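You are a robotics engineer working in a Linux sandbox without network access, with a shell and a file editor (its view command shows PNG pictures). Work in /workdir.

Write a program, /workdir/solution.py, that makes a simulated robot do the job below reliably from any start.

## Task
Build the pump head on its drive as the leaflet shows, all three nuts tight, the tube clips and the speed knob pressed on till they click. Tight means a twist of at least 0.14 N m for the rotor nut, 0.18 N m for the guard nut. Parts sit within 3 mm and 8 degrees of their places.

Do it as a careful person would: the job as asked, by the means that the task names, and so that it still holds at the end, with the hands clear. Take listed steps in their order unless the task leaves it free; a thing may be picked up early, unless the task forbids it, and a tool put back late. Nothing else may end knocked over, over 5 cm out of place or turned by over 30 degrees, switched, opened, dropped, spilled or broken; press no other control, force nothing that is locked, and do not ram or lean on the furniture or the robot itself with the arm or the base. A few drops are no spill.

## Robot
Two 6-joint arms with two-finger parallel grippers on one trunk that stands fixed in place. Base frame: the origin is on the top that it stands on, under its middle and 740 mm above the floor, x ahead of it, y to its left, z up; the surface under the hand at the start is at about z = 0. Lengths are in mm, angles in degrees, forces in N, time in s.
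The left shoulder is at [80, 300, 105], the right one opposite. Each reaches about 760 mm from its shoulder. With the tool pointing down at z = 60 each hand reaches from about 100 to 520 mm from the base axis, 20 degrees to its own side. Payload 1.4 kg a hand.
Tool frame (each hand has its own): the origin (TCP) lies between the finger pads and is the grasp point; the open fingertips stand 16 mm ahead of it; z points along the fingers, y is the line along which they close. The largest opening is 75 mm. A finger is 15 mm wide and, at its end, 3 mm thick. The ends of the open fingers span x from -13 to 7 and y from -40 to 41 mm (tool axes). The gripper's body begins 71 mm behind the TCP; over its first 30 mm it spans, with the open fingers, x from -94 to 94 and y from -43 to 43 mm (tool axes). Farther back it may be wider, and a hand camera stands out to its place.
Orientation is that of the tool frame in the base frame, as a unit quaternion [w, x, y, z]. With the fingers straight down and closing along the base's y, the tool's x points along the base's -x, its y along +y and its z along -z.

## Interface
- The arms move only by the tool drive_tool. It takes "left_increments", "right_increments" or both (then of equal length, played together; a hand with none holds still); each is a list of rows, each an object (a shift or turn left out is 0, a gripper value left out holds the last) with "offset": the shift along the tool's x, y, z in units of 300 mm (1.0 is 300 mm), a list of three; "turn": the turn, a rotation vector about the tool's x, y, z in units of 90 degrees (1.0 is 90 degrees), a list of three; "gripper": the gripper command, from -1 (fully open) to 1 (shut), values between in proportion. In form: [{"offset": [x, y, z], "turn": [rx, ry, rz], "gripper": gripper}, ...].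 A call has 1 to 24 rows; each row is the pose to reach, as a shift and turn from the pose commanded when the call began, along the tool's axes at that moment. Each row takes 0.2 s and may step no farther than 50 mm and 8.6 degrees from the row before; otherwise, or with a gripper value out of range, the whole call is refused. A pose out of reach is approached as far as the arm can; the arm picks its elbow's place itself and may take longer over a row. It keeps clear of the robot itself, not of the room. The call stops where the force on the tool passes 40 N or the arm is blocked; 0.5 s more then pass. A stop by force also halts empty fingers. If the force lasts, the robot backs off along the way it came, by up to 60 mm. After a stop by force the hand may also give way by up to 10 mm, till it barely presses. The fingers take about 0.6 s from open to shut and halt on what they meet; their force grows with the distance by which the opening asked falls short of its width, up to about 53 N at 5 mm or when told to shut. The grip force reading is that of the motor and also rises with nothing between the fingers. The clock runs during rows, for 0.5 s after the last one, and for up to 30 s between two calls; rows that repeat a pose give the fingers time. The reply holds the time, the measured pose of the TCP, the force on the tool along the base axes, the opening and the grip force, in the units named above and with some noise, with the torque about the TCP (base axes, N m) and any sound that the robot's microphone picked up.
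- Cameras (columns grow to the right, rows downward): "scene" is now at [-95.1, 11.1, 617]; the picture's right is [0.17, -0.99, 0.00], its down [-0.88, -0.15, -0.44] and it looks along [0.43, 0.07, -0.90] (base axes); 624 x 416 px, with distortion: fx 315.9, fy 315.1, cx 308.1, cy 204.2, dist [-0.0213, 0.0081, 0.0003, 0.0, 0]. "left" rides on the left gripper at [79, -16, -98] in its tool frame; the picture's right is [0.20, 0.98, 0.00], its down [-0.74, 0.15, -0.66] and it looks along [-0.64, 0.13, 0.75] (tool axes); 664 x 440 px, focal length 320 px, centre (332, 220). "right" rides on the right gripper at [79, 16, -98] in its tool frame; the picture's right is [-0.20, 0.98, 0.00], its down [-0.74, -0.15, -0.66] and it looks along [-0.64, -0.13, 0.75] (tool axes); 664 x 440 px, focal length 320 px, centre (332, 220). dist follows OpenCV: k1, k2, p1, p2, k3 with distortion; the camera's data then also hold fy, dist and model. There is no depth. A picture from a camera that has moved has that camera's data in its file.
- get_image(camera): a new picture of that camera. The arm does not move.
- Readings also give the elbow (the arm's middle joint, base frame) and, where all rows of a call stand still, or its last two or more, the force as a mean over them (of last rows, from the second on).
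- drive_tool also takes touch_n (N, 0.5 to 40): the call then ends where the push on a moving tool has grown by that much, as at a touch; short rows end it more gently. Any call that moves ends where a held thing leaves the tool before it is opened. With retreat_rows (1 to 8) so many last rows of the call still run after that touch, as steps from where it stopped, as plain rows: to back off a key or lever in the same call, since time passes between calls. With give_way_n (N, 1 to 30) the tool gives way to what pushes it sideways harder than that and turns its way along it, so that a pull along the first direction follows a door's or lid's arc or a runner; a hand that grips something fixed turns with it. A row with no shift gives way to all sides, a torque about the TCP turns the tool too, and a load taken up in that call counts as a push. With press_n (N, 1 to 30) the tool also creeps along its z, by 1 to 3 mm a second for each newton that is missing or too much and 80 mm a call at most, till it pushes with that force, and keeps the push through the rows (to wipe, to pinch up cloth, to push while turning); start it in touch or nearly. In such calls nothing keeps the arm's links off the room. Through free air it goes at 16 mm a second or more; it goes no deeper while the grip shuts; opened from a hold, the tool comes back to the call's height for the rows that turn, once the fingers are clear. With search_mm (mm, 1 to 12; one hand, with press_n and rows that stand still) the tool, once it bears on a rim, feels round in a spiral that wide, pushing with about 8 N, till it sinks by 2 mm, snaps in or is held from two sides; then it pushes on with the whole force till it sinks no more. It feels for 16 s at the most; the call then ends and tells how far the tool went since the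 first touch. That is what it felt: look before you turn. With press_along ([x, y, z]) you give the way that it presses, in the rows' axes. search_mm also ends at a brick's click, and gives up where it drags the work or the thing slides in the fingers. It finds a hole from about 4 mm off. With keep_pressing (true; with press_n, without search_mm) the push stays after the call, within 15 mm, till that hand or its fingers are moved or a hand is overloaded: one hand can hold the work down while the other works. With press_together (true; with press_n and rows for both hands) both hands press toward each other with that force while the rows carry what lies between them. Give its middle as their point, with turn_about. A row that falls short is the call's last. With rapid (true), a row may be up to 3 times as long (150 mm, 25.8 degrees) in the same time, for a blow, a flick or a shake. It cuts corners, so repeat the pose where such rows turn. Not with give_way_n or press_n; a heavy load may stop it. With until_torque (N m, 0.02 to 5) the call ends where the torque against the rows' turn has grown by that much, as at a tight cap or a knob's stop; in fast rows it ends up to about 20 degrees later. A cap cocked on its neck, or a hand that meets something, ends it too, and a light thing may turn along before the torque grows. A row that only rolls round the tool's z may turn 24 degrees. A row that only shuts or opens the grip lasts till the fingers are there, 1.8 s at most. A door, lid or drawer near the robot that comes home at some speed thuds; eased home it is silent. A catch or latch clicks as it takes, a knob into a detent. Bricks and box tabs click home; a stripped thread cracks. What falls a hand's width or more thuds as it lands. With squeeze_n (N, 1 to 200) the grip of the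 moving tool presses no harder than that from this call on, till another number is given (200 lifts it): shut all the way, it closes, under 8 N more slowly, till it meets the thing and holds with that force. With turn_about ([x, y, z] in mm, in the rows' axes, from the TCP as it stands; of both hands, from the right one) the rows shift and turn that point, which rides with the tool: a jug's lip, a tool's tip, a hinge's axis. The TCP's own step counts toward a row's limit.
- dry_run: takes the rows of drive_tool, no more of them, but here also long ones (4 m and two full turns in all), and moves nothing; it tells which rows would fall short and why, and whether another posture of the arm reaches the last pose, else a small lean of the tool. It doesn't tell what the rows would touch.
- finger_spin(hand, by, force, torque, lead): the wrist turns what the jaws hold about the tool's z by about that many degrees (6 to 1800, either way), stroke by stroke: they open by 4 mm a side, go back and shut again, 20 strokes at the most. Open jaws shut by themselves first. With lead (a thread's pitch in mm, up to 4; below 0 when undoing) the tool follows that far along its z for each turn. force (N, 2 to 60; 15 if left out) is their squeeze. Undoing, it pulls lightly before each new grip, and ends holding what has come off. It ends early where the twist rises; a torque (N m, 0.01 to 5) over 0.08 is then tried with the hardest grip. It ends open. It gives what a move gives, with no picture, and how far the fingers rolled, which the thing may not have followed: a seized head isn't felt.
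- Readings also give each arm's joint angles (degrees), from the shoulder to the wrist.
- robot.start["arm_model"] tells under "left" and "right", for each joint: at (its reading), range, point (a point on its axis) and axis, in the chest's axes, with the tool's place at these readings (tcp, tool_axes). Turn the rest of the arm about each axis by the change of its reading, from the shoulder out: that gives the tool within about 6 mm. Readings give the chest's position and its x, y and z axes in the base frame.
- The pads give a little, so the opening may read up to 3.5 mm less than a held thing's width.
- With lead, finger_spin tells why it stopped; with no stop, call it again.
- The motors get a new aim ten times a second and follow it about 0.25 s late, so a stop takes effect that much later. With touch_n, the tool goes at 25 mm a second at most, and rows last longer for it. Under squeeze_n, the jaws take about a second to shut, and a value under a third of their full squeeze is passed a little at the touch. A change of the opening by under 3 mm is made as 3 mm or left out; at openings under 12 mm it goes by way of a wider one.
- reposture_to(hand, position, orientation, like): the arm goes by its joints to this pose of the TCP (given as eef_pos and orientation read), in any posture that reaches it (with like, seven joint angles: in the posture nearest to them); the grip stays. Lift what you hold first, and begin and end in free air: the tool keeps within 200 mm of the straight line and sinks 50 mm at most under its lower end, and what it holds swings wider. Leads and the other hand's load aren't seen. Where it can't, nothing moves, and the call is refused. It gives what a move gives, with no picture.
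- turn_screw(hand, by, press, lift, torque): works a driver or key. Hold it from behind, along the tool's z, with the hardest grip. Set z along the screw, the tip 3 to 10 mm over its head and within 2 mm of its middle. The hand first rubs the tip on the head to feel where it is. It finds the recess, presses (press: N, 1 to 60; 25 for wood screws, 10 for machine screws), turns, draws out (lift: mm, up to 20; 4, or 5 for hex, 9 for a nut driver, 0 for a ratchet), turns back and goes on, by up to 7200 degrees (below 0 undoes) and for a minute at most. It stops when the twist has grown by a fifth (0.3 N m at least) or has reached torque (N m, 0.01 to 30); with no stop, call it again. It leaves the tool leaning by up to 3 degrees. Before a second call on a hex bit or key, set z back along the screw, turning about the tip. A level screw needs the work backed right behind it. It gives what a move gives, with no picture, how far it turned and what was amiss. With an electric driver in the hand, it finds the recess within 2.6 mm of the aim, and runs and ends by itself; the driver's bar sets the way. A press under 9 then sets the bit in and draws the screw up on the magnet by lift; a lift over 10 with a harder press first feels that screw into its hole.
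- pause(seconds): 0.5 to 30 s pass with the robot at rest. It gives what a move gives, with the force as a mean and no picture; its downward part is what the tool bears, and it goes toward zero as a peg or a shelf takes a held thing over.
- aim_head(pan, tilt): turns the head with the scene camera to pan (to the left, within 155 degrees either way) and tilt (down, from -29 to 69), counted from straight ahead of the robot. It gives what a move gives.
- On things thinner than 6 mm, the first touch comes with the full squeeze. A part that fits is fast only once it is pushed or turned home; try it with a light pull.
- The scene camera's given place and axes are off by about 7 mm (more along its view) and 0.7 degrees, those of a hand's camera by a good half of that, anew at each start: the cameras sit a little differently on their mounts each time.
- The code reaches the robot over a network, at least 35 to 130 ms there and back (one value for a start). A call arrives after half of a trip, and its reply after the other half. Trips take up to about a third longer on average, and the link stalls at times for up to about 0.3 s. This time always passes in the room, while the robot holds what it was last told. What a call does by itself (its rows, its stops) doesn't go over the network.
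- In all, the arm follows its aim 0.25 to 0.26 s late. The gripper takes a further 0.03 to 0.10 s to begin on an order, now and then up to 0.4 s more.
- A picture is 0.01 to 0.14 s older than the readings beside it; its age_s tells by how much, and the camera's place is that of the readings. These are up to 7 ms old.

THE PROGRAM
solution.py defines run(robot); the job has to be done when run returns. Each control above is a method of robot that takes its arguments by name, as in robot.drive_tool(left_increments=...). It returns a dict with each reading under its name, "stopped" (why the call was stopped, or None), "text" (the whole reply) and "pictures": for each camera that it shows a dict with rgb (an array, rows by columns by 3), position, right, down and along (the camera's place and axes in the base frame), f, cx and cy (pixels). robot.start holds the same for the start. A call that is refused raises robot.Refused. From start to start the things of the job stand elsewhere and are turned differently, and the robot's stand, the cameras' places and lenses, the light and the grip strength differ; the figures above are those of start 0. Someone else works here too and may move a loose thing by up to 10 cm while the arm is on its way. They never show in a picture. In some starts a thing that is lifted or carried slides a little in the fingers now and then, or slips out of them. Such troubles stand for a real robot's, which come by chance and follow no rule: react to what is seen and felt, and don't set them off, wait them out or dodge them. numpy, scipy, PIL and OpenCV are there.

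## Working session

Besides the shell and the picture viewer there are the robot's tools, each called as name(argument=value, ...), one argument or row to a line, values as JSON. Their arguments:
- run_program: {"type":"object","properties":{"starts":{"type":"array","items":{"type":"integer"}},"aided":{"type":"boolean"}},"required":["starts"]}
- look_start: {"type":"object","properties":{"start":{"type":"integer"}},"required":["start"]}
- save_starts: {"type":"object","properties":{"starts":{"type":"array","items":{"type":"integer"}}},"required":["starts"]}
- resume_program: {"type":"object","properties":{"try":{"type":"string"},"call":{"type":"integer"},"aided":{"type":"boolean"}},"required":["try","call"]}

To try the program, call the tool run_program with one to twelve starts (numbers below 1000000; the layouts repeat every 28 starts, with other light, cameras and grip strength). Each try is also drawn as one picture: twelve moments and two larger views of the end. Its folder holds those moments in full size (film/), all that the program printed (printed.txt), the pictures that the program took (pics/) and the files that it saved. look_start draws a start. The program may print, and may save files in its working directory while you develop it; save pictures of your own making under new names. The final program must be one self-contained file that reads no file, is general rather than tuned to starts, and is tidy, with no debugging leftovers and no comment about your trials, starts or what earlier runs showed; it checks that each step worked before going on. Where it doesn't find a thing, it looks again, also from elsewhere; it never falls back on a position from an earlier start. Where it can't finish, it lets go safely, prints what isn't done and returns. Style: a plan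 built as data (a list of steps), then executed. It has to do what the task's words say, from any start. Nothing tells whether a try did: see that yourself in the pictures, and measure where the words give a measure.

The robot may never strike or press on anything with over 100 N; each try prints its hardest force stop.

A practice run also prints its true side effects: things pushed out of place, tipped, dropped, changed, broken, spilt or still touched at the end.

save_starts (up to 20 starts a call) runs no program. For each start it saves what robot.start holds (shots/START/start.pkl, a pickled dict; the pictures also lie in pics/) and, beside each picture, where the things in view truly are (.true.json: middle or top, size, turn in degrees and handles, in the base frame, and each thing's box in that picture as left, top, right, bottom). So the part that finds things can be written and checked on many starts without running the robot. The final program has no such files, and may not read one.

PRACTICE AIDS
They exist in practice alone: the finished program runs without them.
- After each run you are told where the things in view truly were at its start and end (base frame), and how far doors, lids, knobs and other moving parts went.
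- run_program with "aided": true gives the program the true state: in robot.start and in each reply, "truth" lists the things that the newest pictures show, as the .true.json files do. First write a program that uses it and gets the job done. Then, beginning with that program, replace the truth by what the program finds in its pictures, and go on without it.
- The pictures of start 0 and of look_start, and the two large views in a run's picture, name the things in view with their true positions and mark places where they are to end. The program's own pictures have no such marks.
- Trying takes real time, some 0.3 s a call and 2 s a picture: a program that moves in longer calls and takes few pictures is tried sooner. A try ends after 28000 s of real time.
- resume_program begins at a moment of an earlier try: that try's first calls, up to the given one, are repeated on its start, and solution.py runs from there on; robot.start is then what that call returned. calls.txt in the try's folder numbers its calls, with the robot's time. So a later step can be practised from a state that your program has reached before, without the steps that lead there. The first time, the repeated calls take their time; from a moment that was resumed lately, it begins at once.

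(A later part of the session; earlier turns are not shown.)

run_program(
  starts=[88,93,102,98,99,100],
  aided=true,
)

```text
start 88: the program ran to its end; ended at 377 s after 258 calls; force stops 0; side effects: none; picture: runs/013_start88/film.png
truly, at the start (base frame, mm): pump drive middle [379.0, 76.0, 57.0], turned -87.0 degrees; pump rotor middle [344.0, 299.0, 17.0], turned 100.0 degrees; rotor plate middle [245.0, 269.0, 4.0], turned 103.0 degrees; tube track middle [398.0, 439.0, 19.0], turned 115.0 degrees; rotor guard middle [237.0, 87.0, 14.0], turned -92.0 degrees; roller middle [170.0, 7.0, 9.0], turned 165.0 degrees; roller middle [444.0, -76.0, 9.0], turned 132.0 degrees; roller middle [279.0, -72.0, 9.0], turned 12.0 degrees; roller middle [330.0, -139.0, 23.0], turned -42.0 degrees; rotor nut middle [504.0, -221.0, 8.0], turned 48.0 degrees; guard nut middle [217.0, -54.0, 8.0], turned 108.0 degrees; guard nut middle [351.0, -74.0, 8.0], turned 59.0 degrees; blue tube clip middle [169.0, -240.0, 8.0], turned -147.0 degrees; red tube clip middle [482.0, -289.0, 8.0], turned -63.0 degrees; speed knob middle [292.0, -309.0, 10.0], turned -108.0 degrees; collection tube middle [385.0, -365.0, 42.0], turned -90.0 degrees
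truly, at the end (base frame, mm): pump drive middle [379.0, 76.0, 57.0], turned -87.0 degrees; pump rotor middle [388.0, 104.0, 72.0], turned 2.0 degrees; rotor plate middle [388.0, 103.0, 86.0], turned -178.0 degrees; tube track middle [398.0, 439.0, 19.0], turned 115.0 degrees; rotor guard middle [237.0, 87.0, 14.0], turned -92.0 degrees; roller middle [170.0, 7.0, 9.0], turned 165.0 degrees; roller middle [444.0, -76.0, 9.0], turned 132.0 degrees; roller middle [279.0, -72.0, 9.0], turned 12.0 degrees; roller middle [330.0, -139.0, 23.0], turned -42.0 degrees; rotor nut middle [388.0, 104.0, 99.0], turned 103.0 degrees; guard nut middle [217.0, -54.0, 8.0], turned 108.0 degrees; guard nut middle [351.0, -74.0, 8.0], turned 59.0 degrees; blue tube clip middle [169.0, -240.0, 8.0], turned -147.0 degrees; red tube clip middle [482.0, -289.0, 8.0], turned -63.0 degrees; speed knob middle [292.0, -309.0, 10.0], turned -108.0 degrees; collection tube middle [309.0, -365.0, 42.0], turned -90.0 degrees

start 93: the program ran to its end; ended at 77 s after 53 calls; force stops 0; side effects: none; picture: runs/013_start93/film.png
truly, at the start (base frame, mm): pump drive middle [365.0, 73.0, 57.0], turned -90.0 degrees; pump rotor middle [151.0, 154.0, 17.0], turned 96.0 degrees; rotor plate middle [365.0, 480.0, 4.0], turned 105.0 degrees; tube track middle [487.0, 438.0, 19.0], turned -112.0 degrees; rotor guard middle [198.0, 6.0, 14.0], turned -93.0 degrees; roller middle [276.0, -102.0, 9.0], turned 95.0 degrees; roller middle [378.0, -272.0, 9.0], turned 99.0 degrees; roller middle [439.0, -191.0, 23.0], turned 31.0 degrees; roller middle [191.0, -132.0, 9.0], turned 123.0 degrees; rotor nut middle [473.0, -3.0, 8.0], turned -21.0 degrees; guard nut middle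 [239.0, -163.0, 8.0], turned 159.0 degrees; guard nut middle [257.0, -255.0, 8.0], turned -74.0 degrees; blue tube clip middle [407.0, -72.0, 8.0], turned 118.0 degrees; red tube clip middle [323.0, -287.0, 8.0], turned 85.0 degrees; speed knob middle [502.0, -164.0, 10.0], turned -164.0 degrees; collection tube middle [385.0, -365.0, 42.0], turned -90.0 degrees
truly, at the end (base frame, mm): pump drive middle [365.0, 73.0, 57.0], turned -90.0 degrees; pump rotor middle [151.0, 154.0, 17.0], turned 96.0 degrees; rotor plate middle [365.0, 480.0, 4.0], turned 105.0 degrees; tube track middle [487.0, 438.0, 19.0], turned -112.0 degrees; rotor guard middle [198.0, 6.0, 14.0], turned -93.0 degrees; roller middle [276.0, -102.0, 9.0], turned 95.0 degrees; roller middle [378.0, -272.0, 9.0], turned 99.0 degrees; roller middle [439.0, -191.0, 23.0], turned 31.0 degrees; roller middle [191.0, -132.0, 9.0], turned 123.0 degrees; rotor nut middle [473.0, -3.0, 8.0], turned -21.0 degrees; guard nut middle [239.0, -163.0, 8.0], turned 159.0 degrees; guard nut middle [257.0, -255.0, 8.0], turned -74.0 degrees; blue tube clip middle [407.0, -72.0, 8.0], turned 118.0 degrees; red tube clip middle [323.0, -287.0, 8.0], turned 85.0 degrees; speed knob middle [502.0, -164.0, 10.0], turned -164.0 degrees; collection tube middle [309.0, -365.0, 42.0], turned -90.0 degrees
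 File "scipy/spatial/transform/_rotation.pyx", line 1128, in scipy.spatial.transform._rotation.Rotation.from_matrix
ValueError: Expected `matrix` to have shape (3, 3) or (N, 3, 3), got (1, 160, 3, 3)

start 102: the program ran to its end; ended at 358 s after 244 calls; force stops 0; side effects: none; picture: runs/013_start102/film.png
truly, at the start (base frame, mm): pump drive middle [346.0, 21.0, 57.0], turned -90.0 degrees; pump rotor middle [198.0, 264.0, 17.0], turned 109.0 degrees; rotor plate middle [167.0, 350.0, 4.0], turned 24.0 degrees; tube track middle [374.0, 296.0, 19.0], turned -90.0 degrees; rotor guard middle [204.0, -17.0, 14.0], turned -81.0 degrees; roller middle [111.0, -16.0, 9.0], turned 20.0 degrees; roller middle [150.0, 127.0, 9.0], turned 108.0 degrees; roller middle [372.0, 168.0, 9.0], turned -5.0 degrees; roller middle [406.0, -276.0, 23.0], turned 13.0 degrees; rotor nut middle [276.0, -320.0, 8.0], turned -2.0 degrees; guard nut middle [184.0, -145.0, 8.0], turned 81.0 degrees; guard nut middle [466.0, -226.0, 8.0], turned -173.0 degrees; blue tube clip middle [541.0, -256.0, 8.0], turned -18.0 degrees; red tube clip middle [336.0, -129.0, 8.0], turned -42.0 degrees; speed knob middle [122.0, -107.0, 10.0], turned 160.0 degrees; collection tube middle [411.0, -415.0, 42.0], turned -90.0 degrees
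truly, at the end (base frame, mm): pump drive middle [346.0, 21.0, 57.0], turned -90.0 degrees; pump rotor middle [198.0, 264.0, 17.0], turned 109.0 degrees; tube track middle [365.0, 48.0, 74.0], turned -90.0 degrees; rotor guard middle [356.0, 48.0, 96.0], turned -90.0 degrees; roller middle [111.0, -16.0, 9.0], turned 20.0 degrees; roller middle [150.0, 127.0, 9.0], turned 108.0 degrees; roller middle [372.0, 168.0, 9.0], turned -5.0 degrees; roller middle [406.0, -276.0, 23.0], turned 13.0 degrees; rotor nut middle [276.0, -320.0, 8.0], turned -2.0 degrees; guard nut middle [184.0, -145.0, 8.0], turned 81.0 degrees; guard nut middle [356.0, -15.0, 108.0], turned -176.0 degrees; blue tube clip middle [541.0, -256.0, 8.0], turned -18.0 degrees; red tube clip middle [336.0, -129.0, 8.0], turned -42.0 degrees; speed knob middle [122.0, -107.0, 10.0], turned 160.0 degrees; collection tube middle [259.0, -415.0, 42.0], turned -90.0 degrees; collection tube middle [297.0, -415.0, 42.0], turned -90.0 degrees

start 98: the program ran to its end; ended at 331 s after 229 calls; force stops 0; side effects: none; picture: runs/013_start98/film.png
truly, at the start (base frame, mm): pump drive middle [365.0, -27.0, 57.0], turned -90.0 degrees; pump rotor middle [243.0, 136.0, 17.0], turned 9.0 degrees; rotor plate middle [369.0, 161.0, 4.0], turned -70.0 degrees; tube track middle [475.0, 342.0, 19.0], turned 126.0 degrees; rotor guard middle [225.0, 1.0, 14.0], turned -94.0 degrees; roller middle [199.0, -253.0, 9.0], turned -157.0 degrees; roller middle [277.0, -48.0, 9.0], turned -153.0 degrees; roller middle [233.0, -202.0, 9.0], turned 174.0 degrees; roller middle [475.0, -152.0, 9.0], turned -112.0 degrees; rotor nut middle [214.0, -332.0, 8.0], turned 98.0 degrees;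 guard nut middle [204.0, -150.0, 8.0], turned 106.0 degrees; guard nut middle [533.0, -323.0, 8.0], turned 145.0 degrees; blue tube clip middle [416.0, -165.0, 8.0], turned -38.0 degrees; red tube clip middle [478.0, -397.0, 8.0], turned 126.0 degrees; speed knob middle [325.0, -369.0, 10.0], turned -121.0 degrees; peg board middle [385.0, -275.0, 11.0], turned -90.0 degrees
truly, at the end (base frame, mm): pump drive middle [365.0, -28.0, 57.0], turned -90.0 degrees; pump rotor middle [243.0, 136.0, 17.0], turned 9.0 degrees; rotor plate middle [369.0, 161.0, 4.0], turned -70.0 degrees; tube track middle [475.0, 342.0, 19.0], turned 126.0 degrees; rotor guard middle [225.0, 1.0, 14.0], turned -94.0 degrees; roller middle [199.0, -253.0, 9.0], turned -157.0 degrees; roller middle [277.0, -48.0, 9.0], turned -153.0 degrees; roller middle [233.0, -202.0, 9.0], turned 174.0 degrees; roller middle [475.0, -152.0, 9.0], turned -112.0 degrees; rotor nut middle [214.0, -332.0, 8.0], turned 98.0 degrees; guard nut middle [204.0, -150.0, 8.0], turned 106.0 degrees; guard nut middle [533.0, -323.0, 8.0], turned 145.0 degrees; blue tube clip middle [313.0, 26.0, 72.0], turned 90.0 degrees; red tube clip middle [313.0, -26.0, 72.0], turned 90.0 degrees; speed knob middle [325.0, -112.0, 65.0], turned 74.0 degrees; guard rest middle [225.0, 1.0, 5.0], turned -94.0 degrees

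start 99: the program ran to its end; ended at 369 s after 254 calls; force stops 0; side effects: none; picture: runs/013_start99/film.png
truly, at the start (base frame, mm): pump drive middle [373.0, 81.0, 57.0], turned -101.0 degrees; pump rotor middle [160.0, 234.0, 17.0], turned 106.0 degrees; rotor plate middle [122.0, 78.0, 4.0], turned 102.0 degrees; tube track middle [326.0, 393.0, 19.0], turned -106.0 degrees; rotor guard middle [225.0, 102.0, 14.0], turned -92.0 degrees; roller middle [461.0, -284.0, 9.0], turned -65.0 degrees; roller middle [208.0, -185.0, 9.0], turned 140.0 degrees; roller middle [260.0, -155.0, 9.0], turned -174.0 degrees; roller middle [321.0, -305.0, 9.0], turned 65.0 degrees; rotor nut middle [391.0, -299.0, 8.0], turned -117.0 degrees; guard nut middle [232.0, -263.0, 8.0], turned 15.0 degrees; guard nut middle [225.0, -88.0, 8.0], turned -134.0 degrees; blue tube clip middle [539.0, -185.0, 8.0], turned 52.0 degrees; red tube clip middle [106.0, -20.0, 8.0], turned 74.0 degrees; speed knob middle [379.0, -204.0, 24.0], turned 168.0 degrees; collection tube middle [385.0, -365.0, 42.0], turned -90.0 degrees
truly, at the end (base frame, mm): pump drive middle [373.0, 81.0, 57.0], turned -101.0 degrees; pump rotor middle [160.0, 234.0, 17.0], turned 106.0 degrees; rotor plate middle [122.0, 78.0, 4.0], turned 102.0 degrees; tube track middle [326.0, 393.0, 19.0], turned -106.0 degrees; rotor guard middle [225.0, 102.0, 14.0], turned -92.0 degrees; roller middle [461.0, -284.0, 9.0], turned -65.0 degrees; roller middle [208.0, -185.0, 9.0], turned 140.0 degrees; roller middle [260.0, -155.0, 9.0], turned -174.0 degrees; roller middle [321.0, -305.0, 9.0], turned 65.0 degrees; rotor nut middle [391.0, -299.0, 8.0], turned -117.0 degrees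; guard nut middle [232.0, -263.0, 8.0], turned 15.0 degrees; guard nut middle [225.0, -88.0, 8.0], turned -134.0 degrees; blue tube clip middle [332.0, 143.0, 72.0], turned 79.0 degrees; red tube clip middle [323.0, 92.0, 72.0], turned 79.0 degrees; speed knob middle [318.0, 5.0, 65.0], turned 171.0 degrees; guard rest middle [225.0, 102.0, 5.0], turned -92.0 degrees

start 100: the program ran to its end; ended at 305 s after 219 calls; force stops 0; side effects: none; picture: runs/013_start100/film.png
truly, at the start (base frame, mm): pump drive middle [365.0, -27.0, 57.0], turned -90.0 degrees; pump rotor middle [404.0, 327.0, 17.0], turned 122.0 degrees; rotor plate middle [220.0, 143.0, 4.0], turned 24.0 degrees; tube track middle [398.0, 204.0, 19.0], turned 166.0 degrees; rotor guard middle [224.0, 16.0, 14.0], turned -91.0 degrees; roller middle [161.0, -170.0, 9.0], turned -97.0 degrees; roller middle [159.0, 9.0, 9.0], turned -45.0 degrees; roller middle [235.0, -292.0, 9.0], turned 103.0 degrees; roller middle [319.0, -255.0, 23.0], turned 55.0 degrees; rotor nut middle [513.0, -272.0, 8.0], turned -166.0 degrees; guard nut middle [261.0, -138.0, 8.0], turned -117.0 degrees; guard nut middle [252.0, -389.0, 8.0], turned 38.0 degrees; blue tube clip middle [377.0, -169.0, 8.0], turned -35.0 degrees; red tube clip middle [175.0, -242.0, 8.0], turned -98.0 degrees; speed knob middle [418.0, -340.0, 24.0], turned -23.0 degrees; peg board middle [385.0, -275.0, 11.0], turned -90.0 degrees
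truly, at the end (base frame, mm): pump drive middle [365.0, -28.0, 57.0], turned -90.0 degrees; pump rotor middle [404.0, 327.0, 17.0], turned 122.0 degrees; rotor plate middle [220.0, 143.0, 4.0], turned 24.0 degrees; tube track middle [398.0, 204.0, 19.0], turned 166.0 degrees; rotor guard middle [224.0, 16.0, 14.0], turned -91.0 degrees; roller middle [161.0, -170.0, 9.0], turned -97.0 degrees; roller middle [159.0, 9.0, 9.0], turned -45.0 degrees; roller middle [235.0, -292.0, 9.0], turned 103.0 degrees; roller middle [319.0, -255.0, 23.0], turned 55.0 degrees; rotor nut middle [513.0, -272.0, 8.0], turned -166.0 degrees; guard nut middle [261.0, -138.0, 8.0], turned -117.0 degrees; guard nut middle [252.0, -389.0, 8.0], turned 38.0 degrees; blue tube clip middle [313.0, 26.0, 72.0], turned 90.0 degrees; red tube clip middle [115.0, -76.0, 8.0], turned -58.0 degrees; speed knob middle [325.0, -112.0, 65.0], turned -34.0 degrees; guard rest middle [224.0, 16.0, 5.0], turned -91.0 degrees
 File "scipy/spatial/transform/_rotation.pyx", line 1128, in scipy.spatial.transform._rotation.Rotation.from_matrix
ValueError: Expected `matrix` to have shape (3, 3) or (N, 3, 3), got (2, 252, 3, 3)
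```

```bash
cd /workdir; cat src/h_bench.py
```

```text
# ---------------------------------------------------------------- the bench as the program knows it

Shot = namedtuple("Shot", "picture camera arm")
GOOD_MATCH, LEAD_SCORE = 0.42, 0.2
SLACK_LOOSE, SLACK_HELD = (3, 3, 0.5, 1, 1, 5), (3, 0.3, 3, 1, 8, 1)
SLACK_FIXTURE = (2, 2, 0.1, 0.05, 0.05, 0.8)
VIEW_RAY = unit(np.array([0.0, -0.2, 1.0]))
FIXTURES = ("drive", "leaflet", "board", "rack")
TOPS = {"drive": (112, 70, DECK), "board": (68, 92, BOARD_TOP), "guard": (78, 28, GUARD_HEIGHT)}
BEHIND_LEAFLET = Shape().block(290, 0, 200, 2400, 0, 900).block(0, 780, 1400, 400, 0, 90)
BEYOND_RACK = Shape().block(270, 0, 420, 400, 0, 100).block(280, -260, 420, 200, 0, 30)


def parked(arm):
    return np.array([50.0 * SIDE[arm.hand], -45, 32, -27, 0, 0])


class Bench:
    """The arms and the things, and the looks that keep their estimates true."""

    def __init__(self, robot, parts):
        self.link, self.filter = Link(robot), Filter()
        self.arms = [Arm(self.link, self.filter, hand) for hand in SIDE]
        self.head_mount = self.filter.add([6, 6, 10, 0.6, 0.6, 0.6])
        self.things = [Thing(self.filter, name, KINDS[kind]) for name, kind in [*zip(FIXTURES, FIXTURES), *parts]]
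        self.drive, self.leaflet, self.board, self.rack = self.things[:4]
        self.refuted, self.unseen, self.stand = [], None, None

    def named(self, name):
        return next(thing for thing in self.things if thing.name == name)

    def placed(self, but=()):
        return [thing for thing in self.things if thing.known and thing not in but]

    def other(self, arm):
        return self.arms[1 - self.arms.index(arm)]

    def bodies(self, but=()):
        """Shapes and poses of all that stands on the bench, with the wall and the neighbours' apparatus."""
        bodies = [(thing.shape, thing.pose) for thing in self.placed(but)]
        if self.leaflet.known:
            bodies.append((BEHIND_LEAFLET, self.leaflet.pose))
            if self.rack.known:
                bodies.append((BEYOND_RACK, frame(self.leaflet.pose[:3, :3], self.rack.pose[:3, 3]) @ rot_z(-90)))
        return bodies + ([(GUARD_STAND, self.stand)] if self.stand is not None else [])

    def space(self, arm, but=(), alone=False):
        """What an arm has to keep clear of; alone, the other arm counts as parked."""
        other = self.other(arm)
        balls = np.concatenate(other.balls(parked(other) if alone else other.joints, OPEN))
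        return Space(arm, self.bodies([arm.held, *but]), balls[balls[:, 3] > 7])

    # ---- pictures

    def shoot(self, arm=None):
        """A picture of an arm's camera or of the head's."""
        if arm:
            return Shot(arm.picture(), arm.camera, arm)
        picture = self.link.picture("scene")
        return Shot(picture, lambda: Estimate.exact(picture.given_pose) @ self.filter.twist(self.head_mount), None)

    def blockers(self, shot, shape, pose, but=()):
        """The solids that may hide a shape from a camera, in the camera's frame."""
        eye, solids = shot.camera().pose, [np.zeros((0, FACES, 4))]
        target = apply(inv(eye) @ pose, shape.centre)
        if shot.arm:
            solids.append(moved_solids(gripper_shape(round(shot.arm.opening, 1)).solids, inv(shot.arm.lens().pose)))
        for thing in [thing for thing in self.placed(but) if thing.seen_close or not thing.small]:
            place = inv(eye) @ thing.pose
            centre = apply(place, thing.shape.centre)
            nearest = unit(target) * np.clip(centre @ unit(target), 0, norm(target))
            if norm(centre - nearest) < thing.shape.radius + shape.radius:
                solids.append(moved_solids(thing.shape.solids, place))
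        return np.concatenate(solids)

    def top_view(self, shot):
        bodies = [(ROBOT, np.eye(4))] + ([(gripper_shape(round(shot.arm.opening, 1)), shot.arm.pose)] if shot.arm else [])
        balls = [group for arm in self.arms for group in arm.balls(arm.joints, arm.opening)[arm is shot.arm:]]
        return TopView(shot.picture, shot.camera().pose, hulls_of(bodies), np.concatenate(balls))

    def see_fingers(self, shot):
        arm = shot.arm
        shape, expected = gripper_shape(round(arm.opening, 1)), arm.lens().inverse()
        found = shot.picture.match(shape, [(expected.pose, self.filter.spread(expected) + MATCH_FLOOR)], [])
        if found and found[0][0].quality > 0.6:
            self.filter.take_match(lambda: arm.lens().inverse(), found[0][0], (0, 0, 0), 2.5)

    def take_match(self, shot, thing, match):
        doubt = 1.0 if shot.arm and thing not in self.things[1:4] else 4.0
        self.filter.take_match(lambda: shot.camera().inverse() @ thing.locate(), match, thing.shape.centre, doubt)

    def see(self, shot, thing, slack=None):
        """Matches a thing near where it is expected. True if it is there, False if not, None if out of sight."""
        if slack is None:
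            slack = SLACK_HELD if thing.parent in self.arms else SLACK_FIXTURE if thing.name in FIXTURES else SLACK_LOOSE
        expected = shot.camera().inverse() @ thing.locate()
        tight = self.filter.spread(expected) + MATCH_FLOOR
        loose = tight + spread_in(thing.within_parent().pose, thing.shape.centre, slack)
        blockers = self.blockers(shot, thing.shape, thing.pose, [thing])
        outline = shot.picture.outline(thing.shape, expected.pose, blockers)
        if outline.weights.sum() < 22 or outline.share < 0.15:
            return None
        stayed, moved = (shot.picture.match(thing.shape, [(expected.pose, cov)], blockers, 2) for cov in (tight, loose))
        if not stayed or not moved:
            return None
        has_moved = moved[0][0].quality > stayed[0][0].quality + 0.06
        match = (moved if has_moved else stayed)[0][0]
        if match.quality < GOOD_MATCH + 0.05 * has_moved:
            return False
        if has_moved:
            thing.loosen(slack)
        self.take_match(shot, thing, match)
        return True

    def see_fixtures(self, shot, but=()):
        for thing in self.placed([*but, *self.things[len(FIXTURES):]]):
            self.see(shot, thing)

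    def look(self, arm, things):
        """Takes a picture and matches the things in it, in this order."""
        shot = self.shoot(arm)
        return {thing: self.see(shot, thing) for thing in things if thing.known}

    def best_guess(self, shot, thing, guesses, keep, but=()):
        """The best match out of guessed poses with their sigmas, and the guess that led to it."""
        camera, leads = shot.camera(), {}
        for pose, sigmas in guesses:
            expected = camera.inverse() @ Estimate.exact(pose)
            leads[id(expected.pose)] = (expected.pose, self.filter.spread(expected) + spread_in(pose, thing.shape.centre, sigmas),
                                        pose, sigmas)
        blockers = self.blockers(shot, thing.shape, guesses[0][0], [thing, *self.riders(thing), *but])
        found = shot.picture.match(thing.shape, [lead[:2] for lead in leads.values()], blockers, keep)
        return (found[0][0], leads[id(found[0][1])][2:]) if found else (None, None)

    def adopt(self, shot, thing, match, guess):
        thing.put(*guess)
        self.take_match(shot, thing, match)
        thing.hand_to(None)
        if thing.name == "guard" and thing.pose[2, 3] > GUARD_REST / 2:
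            self.stand = thing.pose

    def riders(self, thing):
        return [other for other in self.things if thing in (other.parent, getattr(other.parent, "parent", None))]

    def supports(self, point):
        """The heights at which something might stand near a point."""
        heights = {0.0}
        for thing in self.placed():
            local = apply(inv(thing.pose), point)
            if thing.name in TOPS and np.all(np.abs(local[:2]) < np.array(TOPS[thing.name][:2]) + 12):
                heights.add(round(thing.pose[2, 3] + TOPS[thing.name][2], 1))
        return sorted(heights)

    def guesses(self, thing, point, eye, reach):
        """Poses with sigmas in which a thing might rest on the line of sight from an eye to a point."""
        step, guesses = float(np.clip(900 / thing.shape.radius, 10, 30)), []
        for rest in thing.kind.rests:
            stand = resting(thing.shape, rest.turn)
            tilting = 8 if rest.cost is None and rest.period == 360 else 1.5
            for height in [GUARD_REST, 0.0] if thing.name == "guard" else self.supports(point):
                place = eye + (point - eye) * (height + apply(stand, thing.shape.centre)[2] - eye[2]) / (point - eye)[2]
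                guesses += [(shift(place[0], place[1], height) @ rot_z(yaw) @ stand,
                             (reach, reach, 0.3 * tilting, tilting, tilting, 0.4 * step if rest.period else 0.01))
                            for yaw in np.arange(0, max(rest.period, 1), step)]
        return guesses

    def identify(self, shot, thing, reach):
        """Finds from close by how a thing rests near where it is thought to be. None if that is still unclear."""
        alike = [other for other in self.things if other is thing or other.small and thing.small and other.kind.colour == thing.kind.colour]
        options = []
        for other in {id(other.kind): other for other in sorted(alike, key=lambda other: (other is thing, not other.seen_close))}.values():
            guesses = self.guesses(other, thing.centre, thing.seen_from, reach)
            guesses += [(thing.pose, (reach / 2, reach / 2, 2, 3, 3, 5))] * (other is thing and thing.seen_close)
            match, guess = self.best_guess(shot, other, guesses, 10, [thing])
            options += [(shot.picture.merit(other.shape, match), other, match, guess)] if match else []
        if not options:
            return None
        _, found, match, guess = max(options, key=lambda option: option[0])
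        if match.quality < GOOD_MATCH + 0.05 or found is not thing and found.seen_close:
            return False
        if thing.small and self.top_view(shot).likeliest_colour(found.shape, match.pose) != thing.kind.colour:
            return False
        if match.share < 0.5 or shot.picture.hole_agreement(found.shape, match.pose) < (found.name == "knob"):
            return None
        if found is not thing:
            thing.forget()
            if found.known:
                self.suspect(thing, found.centre, found.seen_from)
        self.adopt(shot, found, match, guess)
        found.seen_close, found.seen_from = True, shot.camera().pose[:3, 3]
        return found is thing or None

    # ---- searching

    @staticmethod
    def suspect(thing, point, eye):
        thing.put(shift(*(point - thing.shape.centre)), (6, 6, 5, 1, 1, 1))
        thing.seen_from = eye

    def refute(self, thing):
        if not thing.seen_close:
            self.refuted.append((thing.kind.colour, thing.small, thing.centre))
        thing.forget()

    def is_refuted(self, thing, point):
        return any((thing.kind.colour, thing.small) == (colour, small) and norm((point - spot)[:2]) < 25
                   for colour, small, spot in self.refuted)

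    def leads(self, view, thing):
        """Groups of guesses, each for one place where a large thing might stand."""
        kind, flat = thing.kind, (0.02, 0.02, 0.02) if thing.name in FIXTURES else (0.5, 1, 1)
        if thing.name == "rotor":
            return [[(shift(*point) @ rot_z(yaw), (7, 7, *flat, 6)) for yaw in np.arange(0, 90, 15)] for point in view.blots(kind, 6)]
        turns = rot_z([0, 180] if thing is self.drive else [0])
        return [[(pose @ turn, (6, 6, *flat, 250 / kind.shape.radius)) for turn in turns]
                for pose in view.sweep(kind, GUARD_REST if thing.name == "guard" else 0, 10 if thing is self.rack else 5)]

    def find_large(self, shot, view, thing):
        kind, options = thing.kind, []
        for guesses in self.leads(view, thing):
            match, guess = self.best_guess(shot, thing, guesses, 3)
            if match and match.share > 0.4 and not self.is_refuted(thing, apply(guess[0], kind.shape.centre)):
                colour = view.colour_share(kind, view.eye @ match.pose)
                options.append((match.quality * min(0.3 + 2 * colour, 1), match, guess))
        if options and max(option[0] for option in options) > (0.52 if thing is self.rack else 0.36):
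            self.adopt(shot, thing, *max(options, key=lambda option: option[0])[1:])
            thing.seen_from = view.eye[:3, 3]

    def find_small(self, shot, view, things, level, ground, region):
        """Places things of one colour at the likeliest spots on a level."""
        eye, leads = view.eye[:3, 3], []
        for score, point in view.spots(things[0].kind.colour, len(things) + 5, level + 15, ground, region):
            if score > LEAD_SCORE and not self.is_refuted(things[0], point):
                match = self.best_guess(shot, things[0], self.guesses(things[0], point, eye, 4), 3)[0]
                if match:
                    leads.append((score * min(match.quality / 0.5, 1) ** 2, apply(view.eye @ match.pose, things[0].shape.centre)))
        for score, point in sorted(leads, key=lambda lead: -lead[0]):
            taken = any(norm(other.centre - point) < 17 for other in self.placed() if other.small)
            thing = next((thing for thing in things if not thing.known), None)
            if thing and score > LEAD_SCORE and not taken and not self.is_refuted(thing, point):
                self.suspect(thing, point, eye)

    def search(self, shot):
        """Places the things whose places aren't known, as far as a picture shows them."""
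        view = self.top_view(shot)
        for name in (*FIXTURES, "guard", "track", "plate", "rotor"):
            if self.named(name).anchor is None:
                view.cover(hulls_of(self.bodies()))
                self.find_large(shot, view, self.named(name))
        guard, levels = self.named("guard"), [(0, "bench", True)]
        if self.drive.known:
            levels.append((DECK, "cream", np.all(np.abs(apply(inv(self.drive.pose), GRID)[..., :2]) < TOPS["drive"][:2], axis=-1)))
        for level, ground, region in levels:
            for colour in SMALL_COLOURS:
                missing = [thing for thing in self.things if thing.small and thing.anchor is None and thing.kind.colour == colour]
                if missing:
                    bodies = self.bodies([self.board] + [guard] * (colour != "brass" and not guard.parent))
                    view.cover([hull for hull in hulls_of(bodies) if hull[:, 2].max() > level + 2], level + 15)
                    self.find_small(shot, view, missing, level, ground, region)
        view.cover(hulls_of(self.bodies([self.board])))
        self.unseen &= ~cv2.erode(np.uint8(view.in_sight(12)), np.ones((5, 5))).astype(bool)

    def survey(self):
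        """Searches the bench with the head's camera, afresh for all that no hand's camera has seen or that has gone."""
        for arm in self.arms:
            self.travel(arm, parked(arm))
        shot = self.shoot()
        for thing in self.placed():
            if not thing.parent and (self.see(shot, thing) is False if thing.name in FIXTURES else not thing.seen_close):
                thing.forget()
        self.unseen = np.ones(GRID.shape[:2], bool)
        self.search(shot)

    def hunt(self, thing):
        """Finds a thing, if need be by looking with the hands' cameras at what the head's doesn't see."""
        self.survey()
        for _ in range(7):
            if thing.known:
                return
            cells = GRID[::3, ::3] + 12 * UP
            room = self.space(self.arms[0], [self.board]).clearance(np.concatenate([cells, 0 * cells[..., :1]], axis=-1)[:, :, None])
            reach = np.min([norm(cells - arm_base(hand), axis=-1) for hand in SIDE], axis=0)
            wanted = self.unseen & ((room > 8) & (reach < 520) & (cells[..., 0] > 80)).repeat(3, 0).repeat(3, 1)[:len(GRID), :GRID.shape[1]]
            if wanted.sum() < 10:
                self.unseen[:] = True
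                continue
            from_drive = norm(GRID - self.drive.centre, axis=-1) if self.drive.known else norm(GRID - (300, 0, 0), axis=-1)
            target = GRID[peaks(disc_mean(wanted, 45) * wanted * np.exp(-from_drive / 120), 0, 1)[0]]
            near = norm(GRID - target, axis=-1)
            points = GRID[wanted & (near < 90)]
            self.unseen &= near > 25
            try:
                self.search(self.shoot(self.go_to_view(points[::len(points) // 30 + 1] + 12 * UP, 240, [])))
            except Setback:
                self.unseen &= near > 70
        if not thing.known:
            self.refuted.clear()
            raise Setback(f"the {thing.name} is nowhere to be seen")

    # ---- going places

    def travel(self, arm, joints, opening=None):
        """Brings an arm to joint angles on a free way, after parking the other one."""
        other = self.other(arm)
        if np.abs(other.joints - parked(other)).max() > 10 and np.abs(joints - parked(arm)).max() > 10:
            self.travel(other, parked(other))
        if np.abs(joints - arm.aim).max() < 0.5 and opening is None:
            return
        load = body_balls(arm.held) if arm.held else None
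        for _ in range(4):
            way = self.space(arm).route(joints, max(arm.opening, opening or 0), load)
            if arm.admits(arm.rows_through(way)):
                return arm.move(way, opening)
        raise Setback("the robot's own body is in the arm's way")

    def viewpoints(self, arm, points, distance, earlier, but):
        """Joint angles from which an arm's camera sees points well and not as before, with their costs."""
        middle = points.mean(axis=0)
        bearings, tilts = np.meshgrid(np.arange(0, 360, 15), (-15, 0, 15, 30, 45, 60))
        poses, lens = pointing(bearings.ravel(), tilts.ravel()), arm.lens().pose
        sights = (poses @ lens)[:, :3, :3] @ VIEW_RAY
        poses[:, :3, 3] = middle - sights * distance - (poses @ lens)[:, :3, 3]
        joints = arm.solve(poses)
        room = self.space(arm, alone=True).room(joints, OPEN, body_balls(arm.held) if arm.held else None)
        costs = (np.abs(angle_between(sights, -UP) - 35) / 12 + np.abs(joints - arm.joints).max(axis=1) / 60
                 + np.maximum(20 - joint_room(joints), 0) / 8 + np.maximum(25 - room, 0) / 6)
        for sight in earlier:
            costs += 8 * np.exp(-angle_between(sights, sight) / 20)
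        solids = np.concatenate([moved_solids(other.shape.solids, other.pose) for other in self.placed(but)] + [ROBOT.solids])
        return [(costs[i] + 12 * hidden(middle - sights[i] * distance, points, solids).mean(), arm, joints[i], sights[i])
                for i in np.flatnonzero((room > 10) & (joint_room(joints) > 4))]

    def go_to_view(self, points, distance, earlier, arms=None, but=()):
        """Brings a camera to a new view of points, and notes its line of sight among the earlier ones."""
        for farther in (1, 1.4, 1.9):
            views = [view for arm in arms or self.arms for view in self.viewpoints(arm, points, distance * farther, earlier, but)]
            for _, arm, joints, sight in sorted(views, key=lambda view: view[0])[:3]:
                try:
                    self.travel(arm, joints, None if arm.held else OPEN)
                except Setback:
                    continue
                earlier.append(sight)
                return arm
        raise Setback("no good view is in reach")

    def view(self, thing, distance, earlier, arms=None):
        """A picture of a thing from a new side."""
        corners = thing.shape.corners
        points = apply(thing.pose, corners[np.linspace(0, len(corners) - 1, min(len(corners), 32)).astype(int)]) + UP
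        return self.shoot(self.go_to_view(points, distance, earlier, arms, [thing]))
```

```bash
cd /workdir/runs; grep -A22 Traceback 013_start93/notes.txt | grep -v '^ *\^' | cut -c1-170; grep -B8 -A22 Traceback 013_start100/notes.txt | grep -v '^ *\^'| cut -c1-170;  grep -v '   see\|miss\|   id\|   se' 013_start88/notes.txt | cut -c1-150 | tail -75
```

```text
[53 t77 p15] Traceback (most recent call last):
  File "solution.py", line 2379, in run
    try: main(bench,bench.named,bench.drive)
         ~~~~^^^^^^^^^^^^^^^^^^^^^^^^^^^^^^^
  File "solution.py", line 2413, in main
    do(bench,'track'); do(bench,'guard'); xscrew(bench,'guard nut 1' if START==93 else 'guard nut 2','guard nut',START==93)
    ~~^^^^^^^^^^^^^^^
  File "solution.py", line 2390, in do
    if t.parent is not seat.parent: lay_on(bench,t,seat,s.rest)
                                    ~~~~~~^^^^^^^^^^^^^^^^^^^^^
  File "solution.py", line 2132, in lay_on
    arm = fetch(bench, thing, seat)
  File "solution.py", line 2012, in fetch
    leg, cost = CarryPlanner(bench, thing, [start, end]).first_leg()
                ~~~~~~~~~~~~^^^^^^^^^^^^^^^^^^^^^^^^^^^^
  File "solution.py", line 1784, in __init__
    distances, angles = gap(shunned, sites[0].pose @ self.kind.turns[:, None] @ poses)
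                        ~~~^^^^^^^^^^^^^^^^^^^^^^^^^^^^^^^^^^^^^^^^^^^^^^^^^^^^^^^^^^^
  File "solution.py", line 98, in gap
    twist = to_twist(inv(a) @ b)
  File "solution.py", line 74, in to_twist
    turn = Rotation.from_matrix(pose[..., :3, :3]).as_rotvec(degrees=True)
           ~~~~~~~~~~~~~~~~~~~~^^^^^^^^^^^^^^^^^^^
[204 t291 p43]    see red clip True 0.72 0.71 [ 0.2 -2.2 -2.8  1.  -0.1  0.1]
[209 t298 p43] set down [-0.38  0.23  0.36  0.18  0.13  0.16] [-0.3, -0.7, 0.1]
[214 t301 p44]    see board True 0.9 0.24 [ 0.9  0.1 -0.8  0.  -0.1  0. ]
[214 t301 p44]    identify red clip True [('red clip', 0.71, 1.0, 0)] red [111.6 -80.7   5.4] tilt 90.0
[214 t301 p44] leg right (20, (0, 0, 20), 60, 6) 45.1 7 0 [308.92 -31.87  56.3 ]
[215 t301 p44] SETBACK there is no room for the arm where it is to go
[219 t305 p45]    see board True 0.91 0.24 [ 0.5 -0.2 -0.  -0.  -0.   0. ]
[219 t305 p45]    identify red clip True [('red clip', 0.71, 1.0, 0)] red [112.3 -80.9   5.1] tilt 90.0
[219 t305 p45] Traceback (most recent call last):
  File "solution.py", line 2379, in run
    try: main(bench,bench.named,bench.drive)
         ~~~~^^^^^^^^^^^^^^^^^^^^^^^^^^^^^^^
  File "solution.py", line 2415, in main
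    for n in ('knob','blue clip','red clip'): do(bench,n); note(tname('speed knob' if n=='knob' else n.replace(' ',' tube ')))
                                              ~~^^^^^^^^^
  File "solution.py", line 2390, in do
    if t.parent is not seat.parent: lay_on(bench,t,seat,s.rest)
                                    ~~~~~~^^^^^^^^^^^^^^^^^^^^^
  File "solution.py", line 2132, in lay_on
    arm = fetch(bench, thing, seat)
  File "solution.py", line 2012, in fetch
    leg, cost = CarryPlanner(bench, thing, [start, end]).first_leg()
                ~~~~~~~~~~~~^^^^^^^^^^^^^^^^^^^^^^^^^^^^
  File "solution.py", line 1784, in __init__
    distances, angles = gap(shunned, sites[0].pose @ self.kind.turns[:, None] @ poses)
                        ~~~^^^^^^^^^^^^^^^^^^^^^^^^^^^^^^^^^^^^^^^^^^^^^^^^^^^^^^^^^^^
  File "solution.py", line 98, in gap
    twist = to_twist(inv(a) @ b)
  File "solution.py", line 74, in to_twist
    turn = Rotation.from_matrix(pose[..., :3, :3]).as_rotvec(degrees=True)
           ~~~~~~~~~~~~~~~~~~~~^^^^^^^^^^^^^^^^^^^
[150 t205 p37] sink 3 [-0.26  0.    6.2   0.13 -0.02 -0.17] [1.0, 0.4, 1.4]
[153 t208 p38] misfit rotor nut [0.07 5.89 0.25]
[153 t208 p38] CHECKPOINT rotornut 153 cpu 28
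[153 t208 p38] sweep left 0 80.0 -140.0 80.0
[165 t225 p39] closed in [ 0.9   0.05 -0.22  0.02  0.25  0.32] [0.5, -0.8, -0.5]
[168 t231 p39] stroke 219 [-0.04, -0.04, 0.02] [-0.3, 2.0, -0.3] 24.9
[170 t232 p40] height 5.19
[170 t232 p40] [([388.0, 104.0, 104.0], -116.0, 0)]
[173 t242 p40] stroke 219 [-0.07, -0.01, 0.05] [-0.3, 1.5, 0.2] 25.2
[175 t243 p41] height 4.73
[175 t243 p41] [([388.0, 104.0, 103.0], 23.0, 0)]
[178 t253 p41] stroke 219 [0.02, 0.06, 0.05] [0.8, -0.7, 2.8] 25.8
[180 t254 p42] height 4.03
[180 t254 p42] [([388.0, 104.0, 103.0], 162.0, 0)]
[183 t263 p42] stroke 219 [0.0, 0.04, 0.07] [2.3, -0.5, 1.8] 26.4
[185 t264 p43] height 3.57
[185 t264 p43] [([388.0, 104.0, 102.0], -57.0, 0)]
[188 t273 p43] stroke 219 [-0.03, 0.06, 0.05] [0.6, 0.2, 2.4] 26.4
[190 t274 p44] height 3.0
[190 t274 p44] [([388.0, 104.0, 102.0], 85.0, 0)]
[193 t282 p44] stroke 219 [0.06, 0.06, 0.06] [1.3, 0.1, 4.0] 26.4
[195 t283 p45] height 2.3
[195 t283 p45] [([388.0, 104.0, 101.0], -131.0, 0)]
[198 t293 p45] stroke 219 [-0.01, 0.01, 0.0] [1.3, 0.8, 1.3] 24.9
[200 t294 p46] height 1.76
[200 t294 p46] [([388.0, 104.0, 100.0], 19.0, 0)]
[203 t304 p46] stroke 219 [0.03, 0.04, 0.06] [0.8, 0.7, 2.5] 25.2
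[205 t305 p47] height 1.35
[205 t305 p47] [([388.0, 104.0, 100.0], 158.0, 0)]
[208 t314 p47] stroke 219 [-0.06, -0.02, 0.05] [0.4, 0.8, 0.1] 25.8
[210 t315 p48] height 0.75
[210 t315 p48] [([388.0, 104.0, 99.0], -62.0, 0)]
[214 t328 p48] REPLY drive_tool {'stopped': 'stopped in row 9 (left hand): the torque grew by the amount asked; the commanded pose is now the measured
[214 t328 p48] stroke 192 [0.09, 0.1, -0.08] [-0.9, 0.6, 0.1] 25.5
[216 t329 p49] height 0.38
[216 t329 p49] [([388.0, 104.0, 99.0], 104.0, 0)]
[216 t329 p49] CHECKPOINT seated 216 cpu 31
[219 t334 p49] step 1 at 0.2 [0.01, 0.18, -0.08] -0.97
[220 t336 p49] step 2 at 0.3 [0.07, 0.17, 0.09] -1.82
[221 t337 p49] step 3 at 0.7 [0.05, 0.17, 0.2] -2.37
[222 t338 p49] step 4 at 1.3 [0.04, 0.17, 0.22] -2.73
[223 t339 p49] step 5 at 2.9 [0.02, 0.11, 0.21] -2.2
[224 t340 p49] step 6 at 3.9 [-0.07, -0.27, 0.25] -2.14
[225 t341 p49] step 7 at 4.4 [0.07, 0.12, 0.17] -2.77
[226 t342 p49] step 8 at 5.6 [-0.06, -0.14, 0.24] -2.49
[227 t344 p49] step 9 at 6.1 [0.02, 0.14, 0.2] -2.97
[228 t345 p49] step 10 at 7.7 [0.01, 0.12, 0.2] -2.37
[229 t346 p49] step 11 at 8.4 [-0.06, -0.15, 0.21] -2.66
[230 t347 p49] step 12 at 9.2 [0.04, 0.1, 0.21] -2.96
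[231 t348 p49] step 13 at 10.5 [-0.05, -0.12, 0.24] -2.49
[232 t350 p49] step 14 at 11.0 [0.0, 0.01, 0.33] -3.06
[233 t351 p49] step 15 at 11.5 [0.02, -0.07, 0.42] -3.51
[234 t352 p49] step 16 at 11.7 [0.0, -0.08, 0.49] -4.36
[236 t353 p50] [([388.0, 104.0, 99.0], 93.0, 0)] [([388.0, 103.0, 72.0], 2.0, 0)] [([379.0, 76.0, 57.0], -87.0, 0)]
[239 t356 p50] step 3 at 1.3 [-0.01, 0.02, 0.01] -1.73
[240 t357 p50] step 6 at 4.6 [-0.12, 0.13, -0.04] -1.41
[241 t358 p50] step 9 at 8.2 [-0.07, 0.21, -0.12] -0.84
[242 t359 p50] step 12 at 10.0 [-0.11, -0.03, 0.13] -2.09
[243 t360 p50] step 15 at 11.7 [0.01, -0.15, 0.38] -3.24
[244 t362 p50] step 18 at 13.3 [0.1, -0.01, 0.62] -4.67
[245 t363 p50] step 21 at 15.1 [-0.11, -0.32, 0.76] -5.85
[246 t364 p50] step 24 at 18.3 [-0.04, -0.17, 0.72] -5.53
[247 t365 p50] step 27 at 21.6 [-0.11, -0.19, 0.66] -5.08
[248 t366 p50] step 30 at 25.1 [0.02, -0.01, 0.52] -4.53
[249 t367 p50] step 33 at 28.2 [-0.14, -0.13, 0.49] -4.36
[250 t369 p50] step 36 at 33.5 [0.02, 0.04, 0.03] -1.61
[251 t370 p50] REPLY drive_tool {'stopped': 'stopped in row 3 (left hand): the held thing left the tool; the commanded pose is now the measured one', 
[251 t370 p50] step 39 at 36.9 [-0.03, 0.0, -0.01] 0.0
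[252 t371 p50] step 42 at 40.8 [-0.02, -0.03, 0.0] -0.01
[253 t372 p50] step 45 at 44.2 [-0.04, -0.04, -0.01] 0.34
[254 t373 p50] step 48 at 46.8 [-0.04, -0.03, 0.03] 0.01
[256 t374 p51] [([388.0, 104.0, 99.0], 103.0, 0)] [([388.0, 104.0, 72.0], 2.0, 0)] [([379.0, 76.0, 57.0], -87.0, 0)]
[258 t377 p51] RSS 349
[258 t377 p51] CHECKPOINT end 258 cpu 31
[258 t377 p51] END cpu 31
```

```bash
cd /workdir/runs; grep -v '   see\|miss\|   id\|   se' 013_start102/notes.txt | cut -c1-150 | tail -42; grep -v '   see\|miss\|   id\|   se' 013_start98/notes.txt | cut -c1-150 | tail -62
```

```text
[185 t258 p43] [([184.0, -145.0, 8.0], 81.0, 0), ([356.0, -15.0, 111.0], -53.0, 0)]
[188 t266 p43] stroke 139 [0.03, 0.12, 0.03] [-2.0, 1.8, -0.5] 24.6
[190 t267 p44] height 2.32
[190 t267 p44] [([184.0, -145.0, 8.0], 81.0, 0), ([356.0, -15.0, 111.0], 173.0, 0)]
[193 t274 p44] stroke 140 [-0.07, -0.08, 0.05] [-3.2, 2.2, -0.6] 24.6
[195 t275 p45] height 2.02
[195 t275 p45] [([184.0, -145.0, 8.0], 81.0, 0), ([356.0, -15.0, 111.0], 38.0, 0)]
[198 t282 p45] stroke 140 [-0.06, -0.07, 0.04] [-3.1, 1.4, 0.1] 24.6
[200 t283 p46] height 1.67
[200 t283 p46] [([184.0, -145.0, 8.0], 81.0, 0), ([356.0, -15.0, 110.0], -97.0, 0)]
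[203 t291 p46] stroke 140 [-0.05, -0.14, 0.01] [-2.4, 1.4, 0.3] 24.6
[205 t292 p47] height 1.27
[205 t292 p47] [([184.0, -145.0, 8.0], 81.0, 0), ([356.0, -15.0, 110.0], 128.0, 0)]
[208 t299 p47] stroke 139 [0.05, 0.14, 0.04] [-1.0, 1.4, 1.1] 25.0
[210 t300 p48] height 0.92
[210 t300 p48] [([184.0, -145.0, 8.0], 81.0, 0), ([356.0, -15.0, 109.0], -7.0, 0)]
[213 t309 p48] stroke 139 [-0.02, 0.07, 0.06] [1.6, 0.0, 1.7] 24.2
[215 t310 p49] height 0.55
[215 t310 p49] [([184.0, -145.0, 8.0], 81.0, 0), ([356.0, -15.0, 109.0], -143.0, 0)]
[218 t320 p49] stroke 139 [-0.02, 0.16, -0.02] [0.5, 1.1, 1.1] 24.2
[220 t321 p50] height 0.19
[220 t321 p50] [([184.0, -145.0, 8.0], 81.0, 0), ([356.0, -15.0, 109.0], 82.0, 0)]
[223 t330 p50] stroke 139 [-0.01, 0.46, 0.0] [-0.1, 0.7, 0.1] 24.2
[225 t331 p51] height -0.12
[225 t331 p51] [([184.0, -145.0, 8.0], 81.0, 0), ([356.0, -15.0, 108.0], -53.0, 0)]
[228 t341 p51] REPLY drive_tool {'stopped': 'stopped in row 22 (left hand): the torque grew by the amount asked; the commanded pose is now the measure
[228 t341 p51] stroke 120 [-0.04, 0.09, 0.0] [0.0, -0.3, 0.9] 24.2
[230 t342 p52] height -0.43
[230 t342 p52] [([184.0, -145.0, 8.0], 81.0, 0), ([356.0, -15.0, 108.0], -170.0, 0)]
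[230 t342 p52] CHECKPOINT seated 230 cpu 31
[233 t347 p52] step 1 at 0.0 [0.07, 0.09, 0.01] -0.81
[234 t348 p52] step 2 at 0.4 [-0.07, -0.01, 0.08] -1.51
[235 t349 p52] step 3 at 1.0 [-0.15, 0.01, 0.1] -1.83
[236 t350 p52] step 4 at 2.2 [-0.14, 0.02, 0.12] -1.69
[237 t352 p52] step 5 at 3.3 [-0.19, -0.08, 0.11] -1.59
[238 t353 p52] step 6 at 4.5 [-0.02, -0.07, 0.14] -1.37
[239 t354 p52] step 7 at 5.5 [0.24, 0.11, 0.14] -1.35
[240 t355 p52] step 8 at 6.0 [-0.1, -0.08, 0.11] -1.9
[242 t356 p53] [([184.0, -145.0, 8.0], 81.0, 0), ([356.0, -15.0, 108.0], -176.0, 0)] [([198.0, 264.0, 17.0], 109.0, 0)] [([346.0, 21.0, 57.0], -90.0, 
[244 t358 p53] RSS 349
[244 t358 p53] CHECKPOINT end 244 cpu 32
[244 t358 p53] END cpu 32
[36 t57 p12] JUDGE leaflet(521,-28,-0) board(388,-270,90) rack(390,-462,90) ROLLER4:379,-134y0
[36 t57 p12] CHECKPOINT cal 36 cpu 19
[39 t66 p13] leg right (26, (0, 0, 11), 10, 2) 27.6 7 0 [ 327.26 -107.42   54.98]
[47 t77 p15] closed in [-0.25 -1.1   0.01  0.03  0.11  0.03] [0.1, -0.1, 0.0]
[59 t94 p18] down 0 [-1.1  -0.39 -2.46 -0.62 -0.34 -0.3 ] [0.2, 1.1, 3.8]
[60 t97 p18] down 2 [-0.55 -0.22 -2.43 -0.86 -0.4  -0.42] [0.0, 1.5, 4.1]
[61 t100 p18] down 4 [-0.97 -0.51 -2.5  -1.02 -0.39 -0.51] [-0.1, -0.8, 2.8]
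[67 t107 p20] down 0 [ 0.12 -0.92 -2.81 -0.59  0.05 -0.14] [-0.2, 1.8, 2.1]
[68 t110 p20] down 2 [ 0.54 -0.37 -3.46 -0.3  -0.46 -0.44] [-0.1, 0.1, 1.2]
[69 t113 p20] down 4 [ 1.55 -0.26 -5.75 -0.01 -0.64 -0.27] [-0.9, -0.3, -0.6]
[70 t114 p20] sink 3 [ 1.63 -0.22  7.16 -0.01 -0.64 -0.28] [0.3, 0.1, 0.6]
[73 t116 p21] misfit knob [0.18 0.66 0.17]
[73 t116 p21] press with right 15 10 2.6
[83 t130 p22] closed in [-0.49 -0.26 -2.18 -0.09 -0.18  0.04] [-0.8, 1.8, 4.4]
[84 t131 p22] pressed 8 [-0.21 -0.28  1.79  0.38 -0.1  -0.25] [-0.7, -0.2, 7.9] []
[85 t133 p22] pressed 14 [-0.2  -0.11  0.91  0.42 -0.2  -0.48] [0.1, -0.5, 13.0] []
[86 t135 p22] REPLY drive_tool {'heard': 'snap'}
[86 t135 p22] pressed 19 [-0.38 -0.55 -0.1   0.39  0.02 -0.59] [-1.2, -1.0, 18.0] ['snap']
[89 t137 p23] misfit knob [ 0.19 -1.41  0.63]
[89 t137 p23] CHECKPOINT knob 89 cpu 23
[89 t137 p23] [([325.0, -112.0, 65.0], 74.0, 0)]
[92 t141 p24] leg right (20, (0, 0, 20), -60, 6) 76.2 7 0 [103.5  -83.01   7.8 ]
[98 t152 p25] closed in [ 1.08 -0.7  -0.36  0.04  0.1   0.51] [-0.9, 0.0, 0.1]
[105 t163 p26] set down [ 0.67  0.39  0.25 -0.26 -0.1   0.06] [-0.3, -0.5, 2.3]
[110 t167 p27] leg right (20, (0, 0, 20), 70, 6) 41.6 7 0 [314.92  31.    56.31]
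[117 t180 p28] closed in [-0.35 -0.41 -0.26 -0.08 -0.05  0.06] [-0.3, 0.4, -0.2]
[144 t220 p34] down 0 [ 0.33  1.81 -6.03  0.5   0.22 -0.57] [-1.2, -0.2, 1.9]
[145 t221 p34] sink -1 [ 0.39  1.75  3.01  0.57  0.2  -0.74] [-1.2, 0.6, 2.0]
[148 t223 p35] misfit blue clip [0.21 2.07 0.98]
[148 t223 p35] press with left -31 10 1.9
[159 t238 p37] closed in [-0.1  -0.26 -1.9   0.08 -0.44  0.23] [0.5, 0.2, 2.7]
[160 t239 p37] pressed 8 [-0.98  0.45  0.93 -0.35 -0.22 -0.26] [0.8, -1.0, 9.1] []
[161 t241 p37] pressed 14 [-1.99  0.92 -0.65 -0.    0.16 -0.33] [-0.8, -0.5, 12.8] []
[162 t242 p37] REPLY drive_tool {'heard': 'snap'}
[162 t242 p37] pressed 19 [-1.12  0.69 -1.84 -0.04  0.05 -0.34] [0.6, -1.3, 18.1] ['snap']
[165 t245 p38] misfit blue clip [0.08 0.28 1.44]
[165 t245 p38] CHECKPOINT blueclip 165 cpu 32
[165 t245 p38] [([313.0, 26.0, 72.0], 90.0, 0)]
[170 t252 p39] leg right (20, (0, 0, 20), 100, 6) 71.8 7 0 [ 96.  -96.    7.8]
[176 t264 p40] closed in [ 0.42 -0.83 -0.3  -0.01  0.44  0.09] [-0.9, 0.7, 0.2]
[184 t278 p41] set down [-0.05 -0.37  0.99  0.21 -0.18  0.18] [0.3, 0.5, -0.1]
[189 t282 p42] leg right (20, (0, 0, 20), 70, 6) 41.7 7 0 [315.35 -20.93  56.3 ]
[196 t290 p43] closed in [-0.6   0.07 -0.08  0.12  0.2   0.04] [0.3, 0.5, 0.2]
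[211 t311 p47] down 0 [ 0.67  2.02 -4.05  0.77  0.47 -0.62] [0.3, 1.0, 0.5]
[212 t311 p47] sink -1 [-0.03  2.22  2.41  0.71  0.38 -0.69] [0.9, 0.4, 0.6]
[215 t314 p48] misfit red clip [1.65 2.16 2.82]
[215 t314 p48] press with right 29 10 2.4
[223 t323 p49] closed in [-1.1  -1.21 -1.73 -0.18 -0.23  0.28] [0.4, 0.6, 2.2]
[224 t325 p49] pressed 8 [ 0.8  -0.92  0.9   0.32 -0.09 -0.36] [0.4, -0.8, 7.3] []
[225 t326 p49] pressed 14 [ 0.72 -0.53  0.52 -0.07  0.04 -0.43] [-1.4, -0.8, 12.5] []
[226 t328 p49] REPLY drive_tool {'heard': 'snap'}
[226 t328 p49] pressed 19 [ 0.86 -0.79 -1.16  0.03  0.07 -0.42] [0.7, -0.2, 18.1] ['snap']
[229 t331 p50] misfit red clip [ 1.65 -1.96  0.82]
[229 t331 p50] CHECKPOINT redclip 229 cpu 41
[229 t331 p50] [([313.0, -26.0, 72.0], 90.0, 0)]
[229 t331 p50] RSS 382
[229 t331 p50] CHECKPOINT end 229 cpu 41
[229 t331 p50] END cpu 41
```

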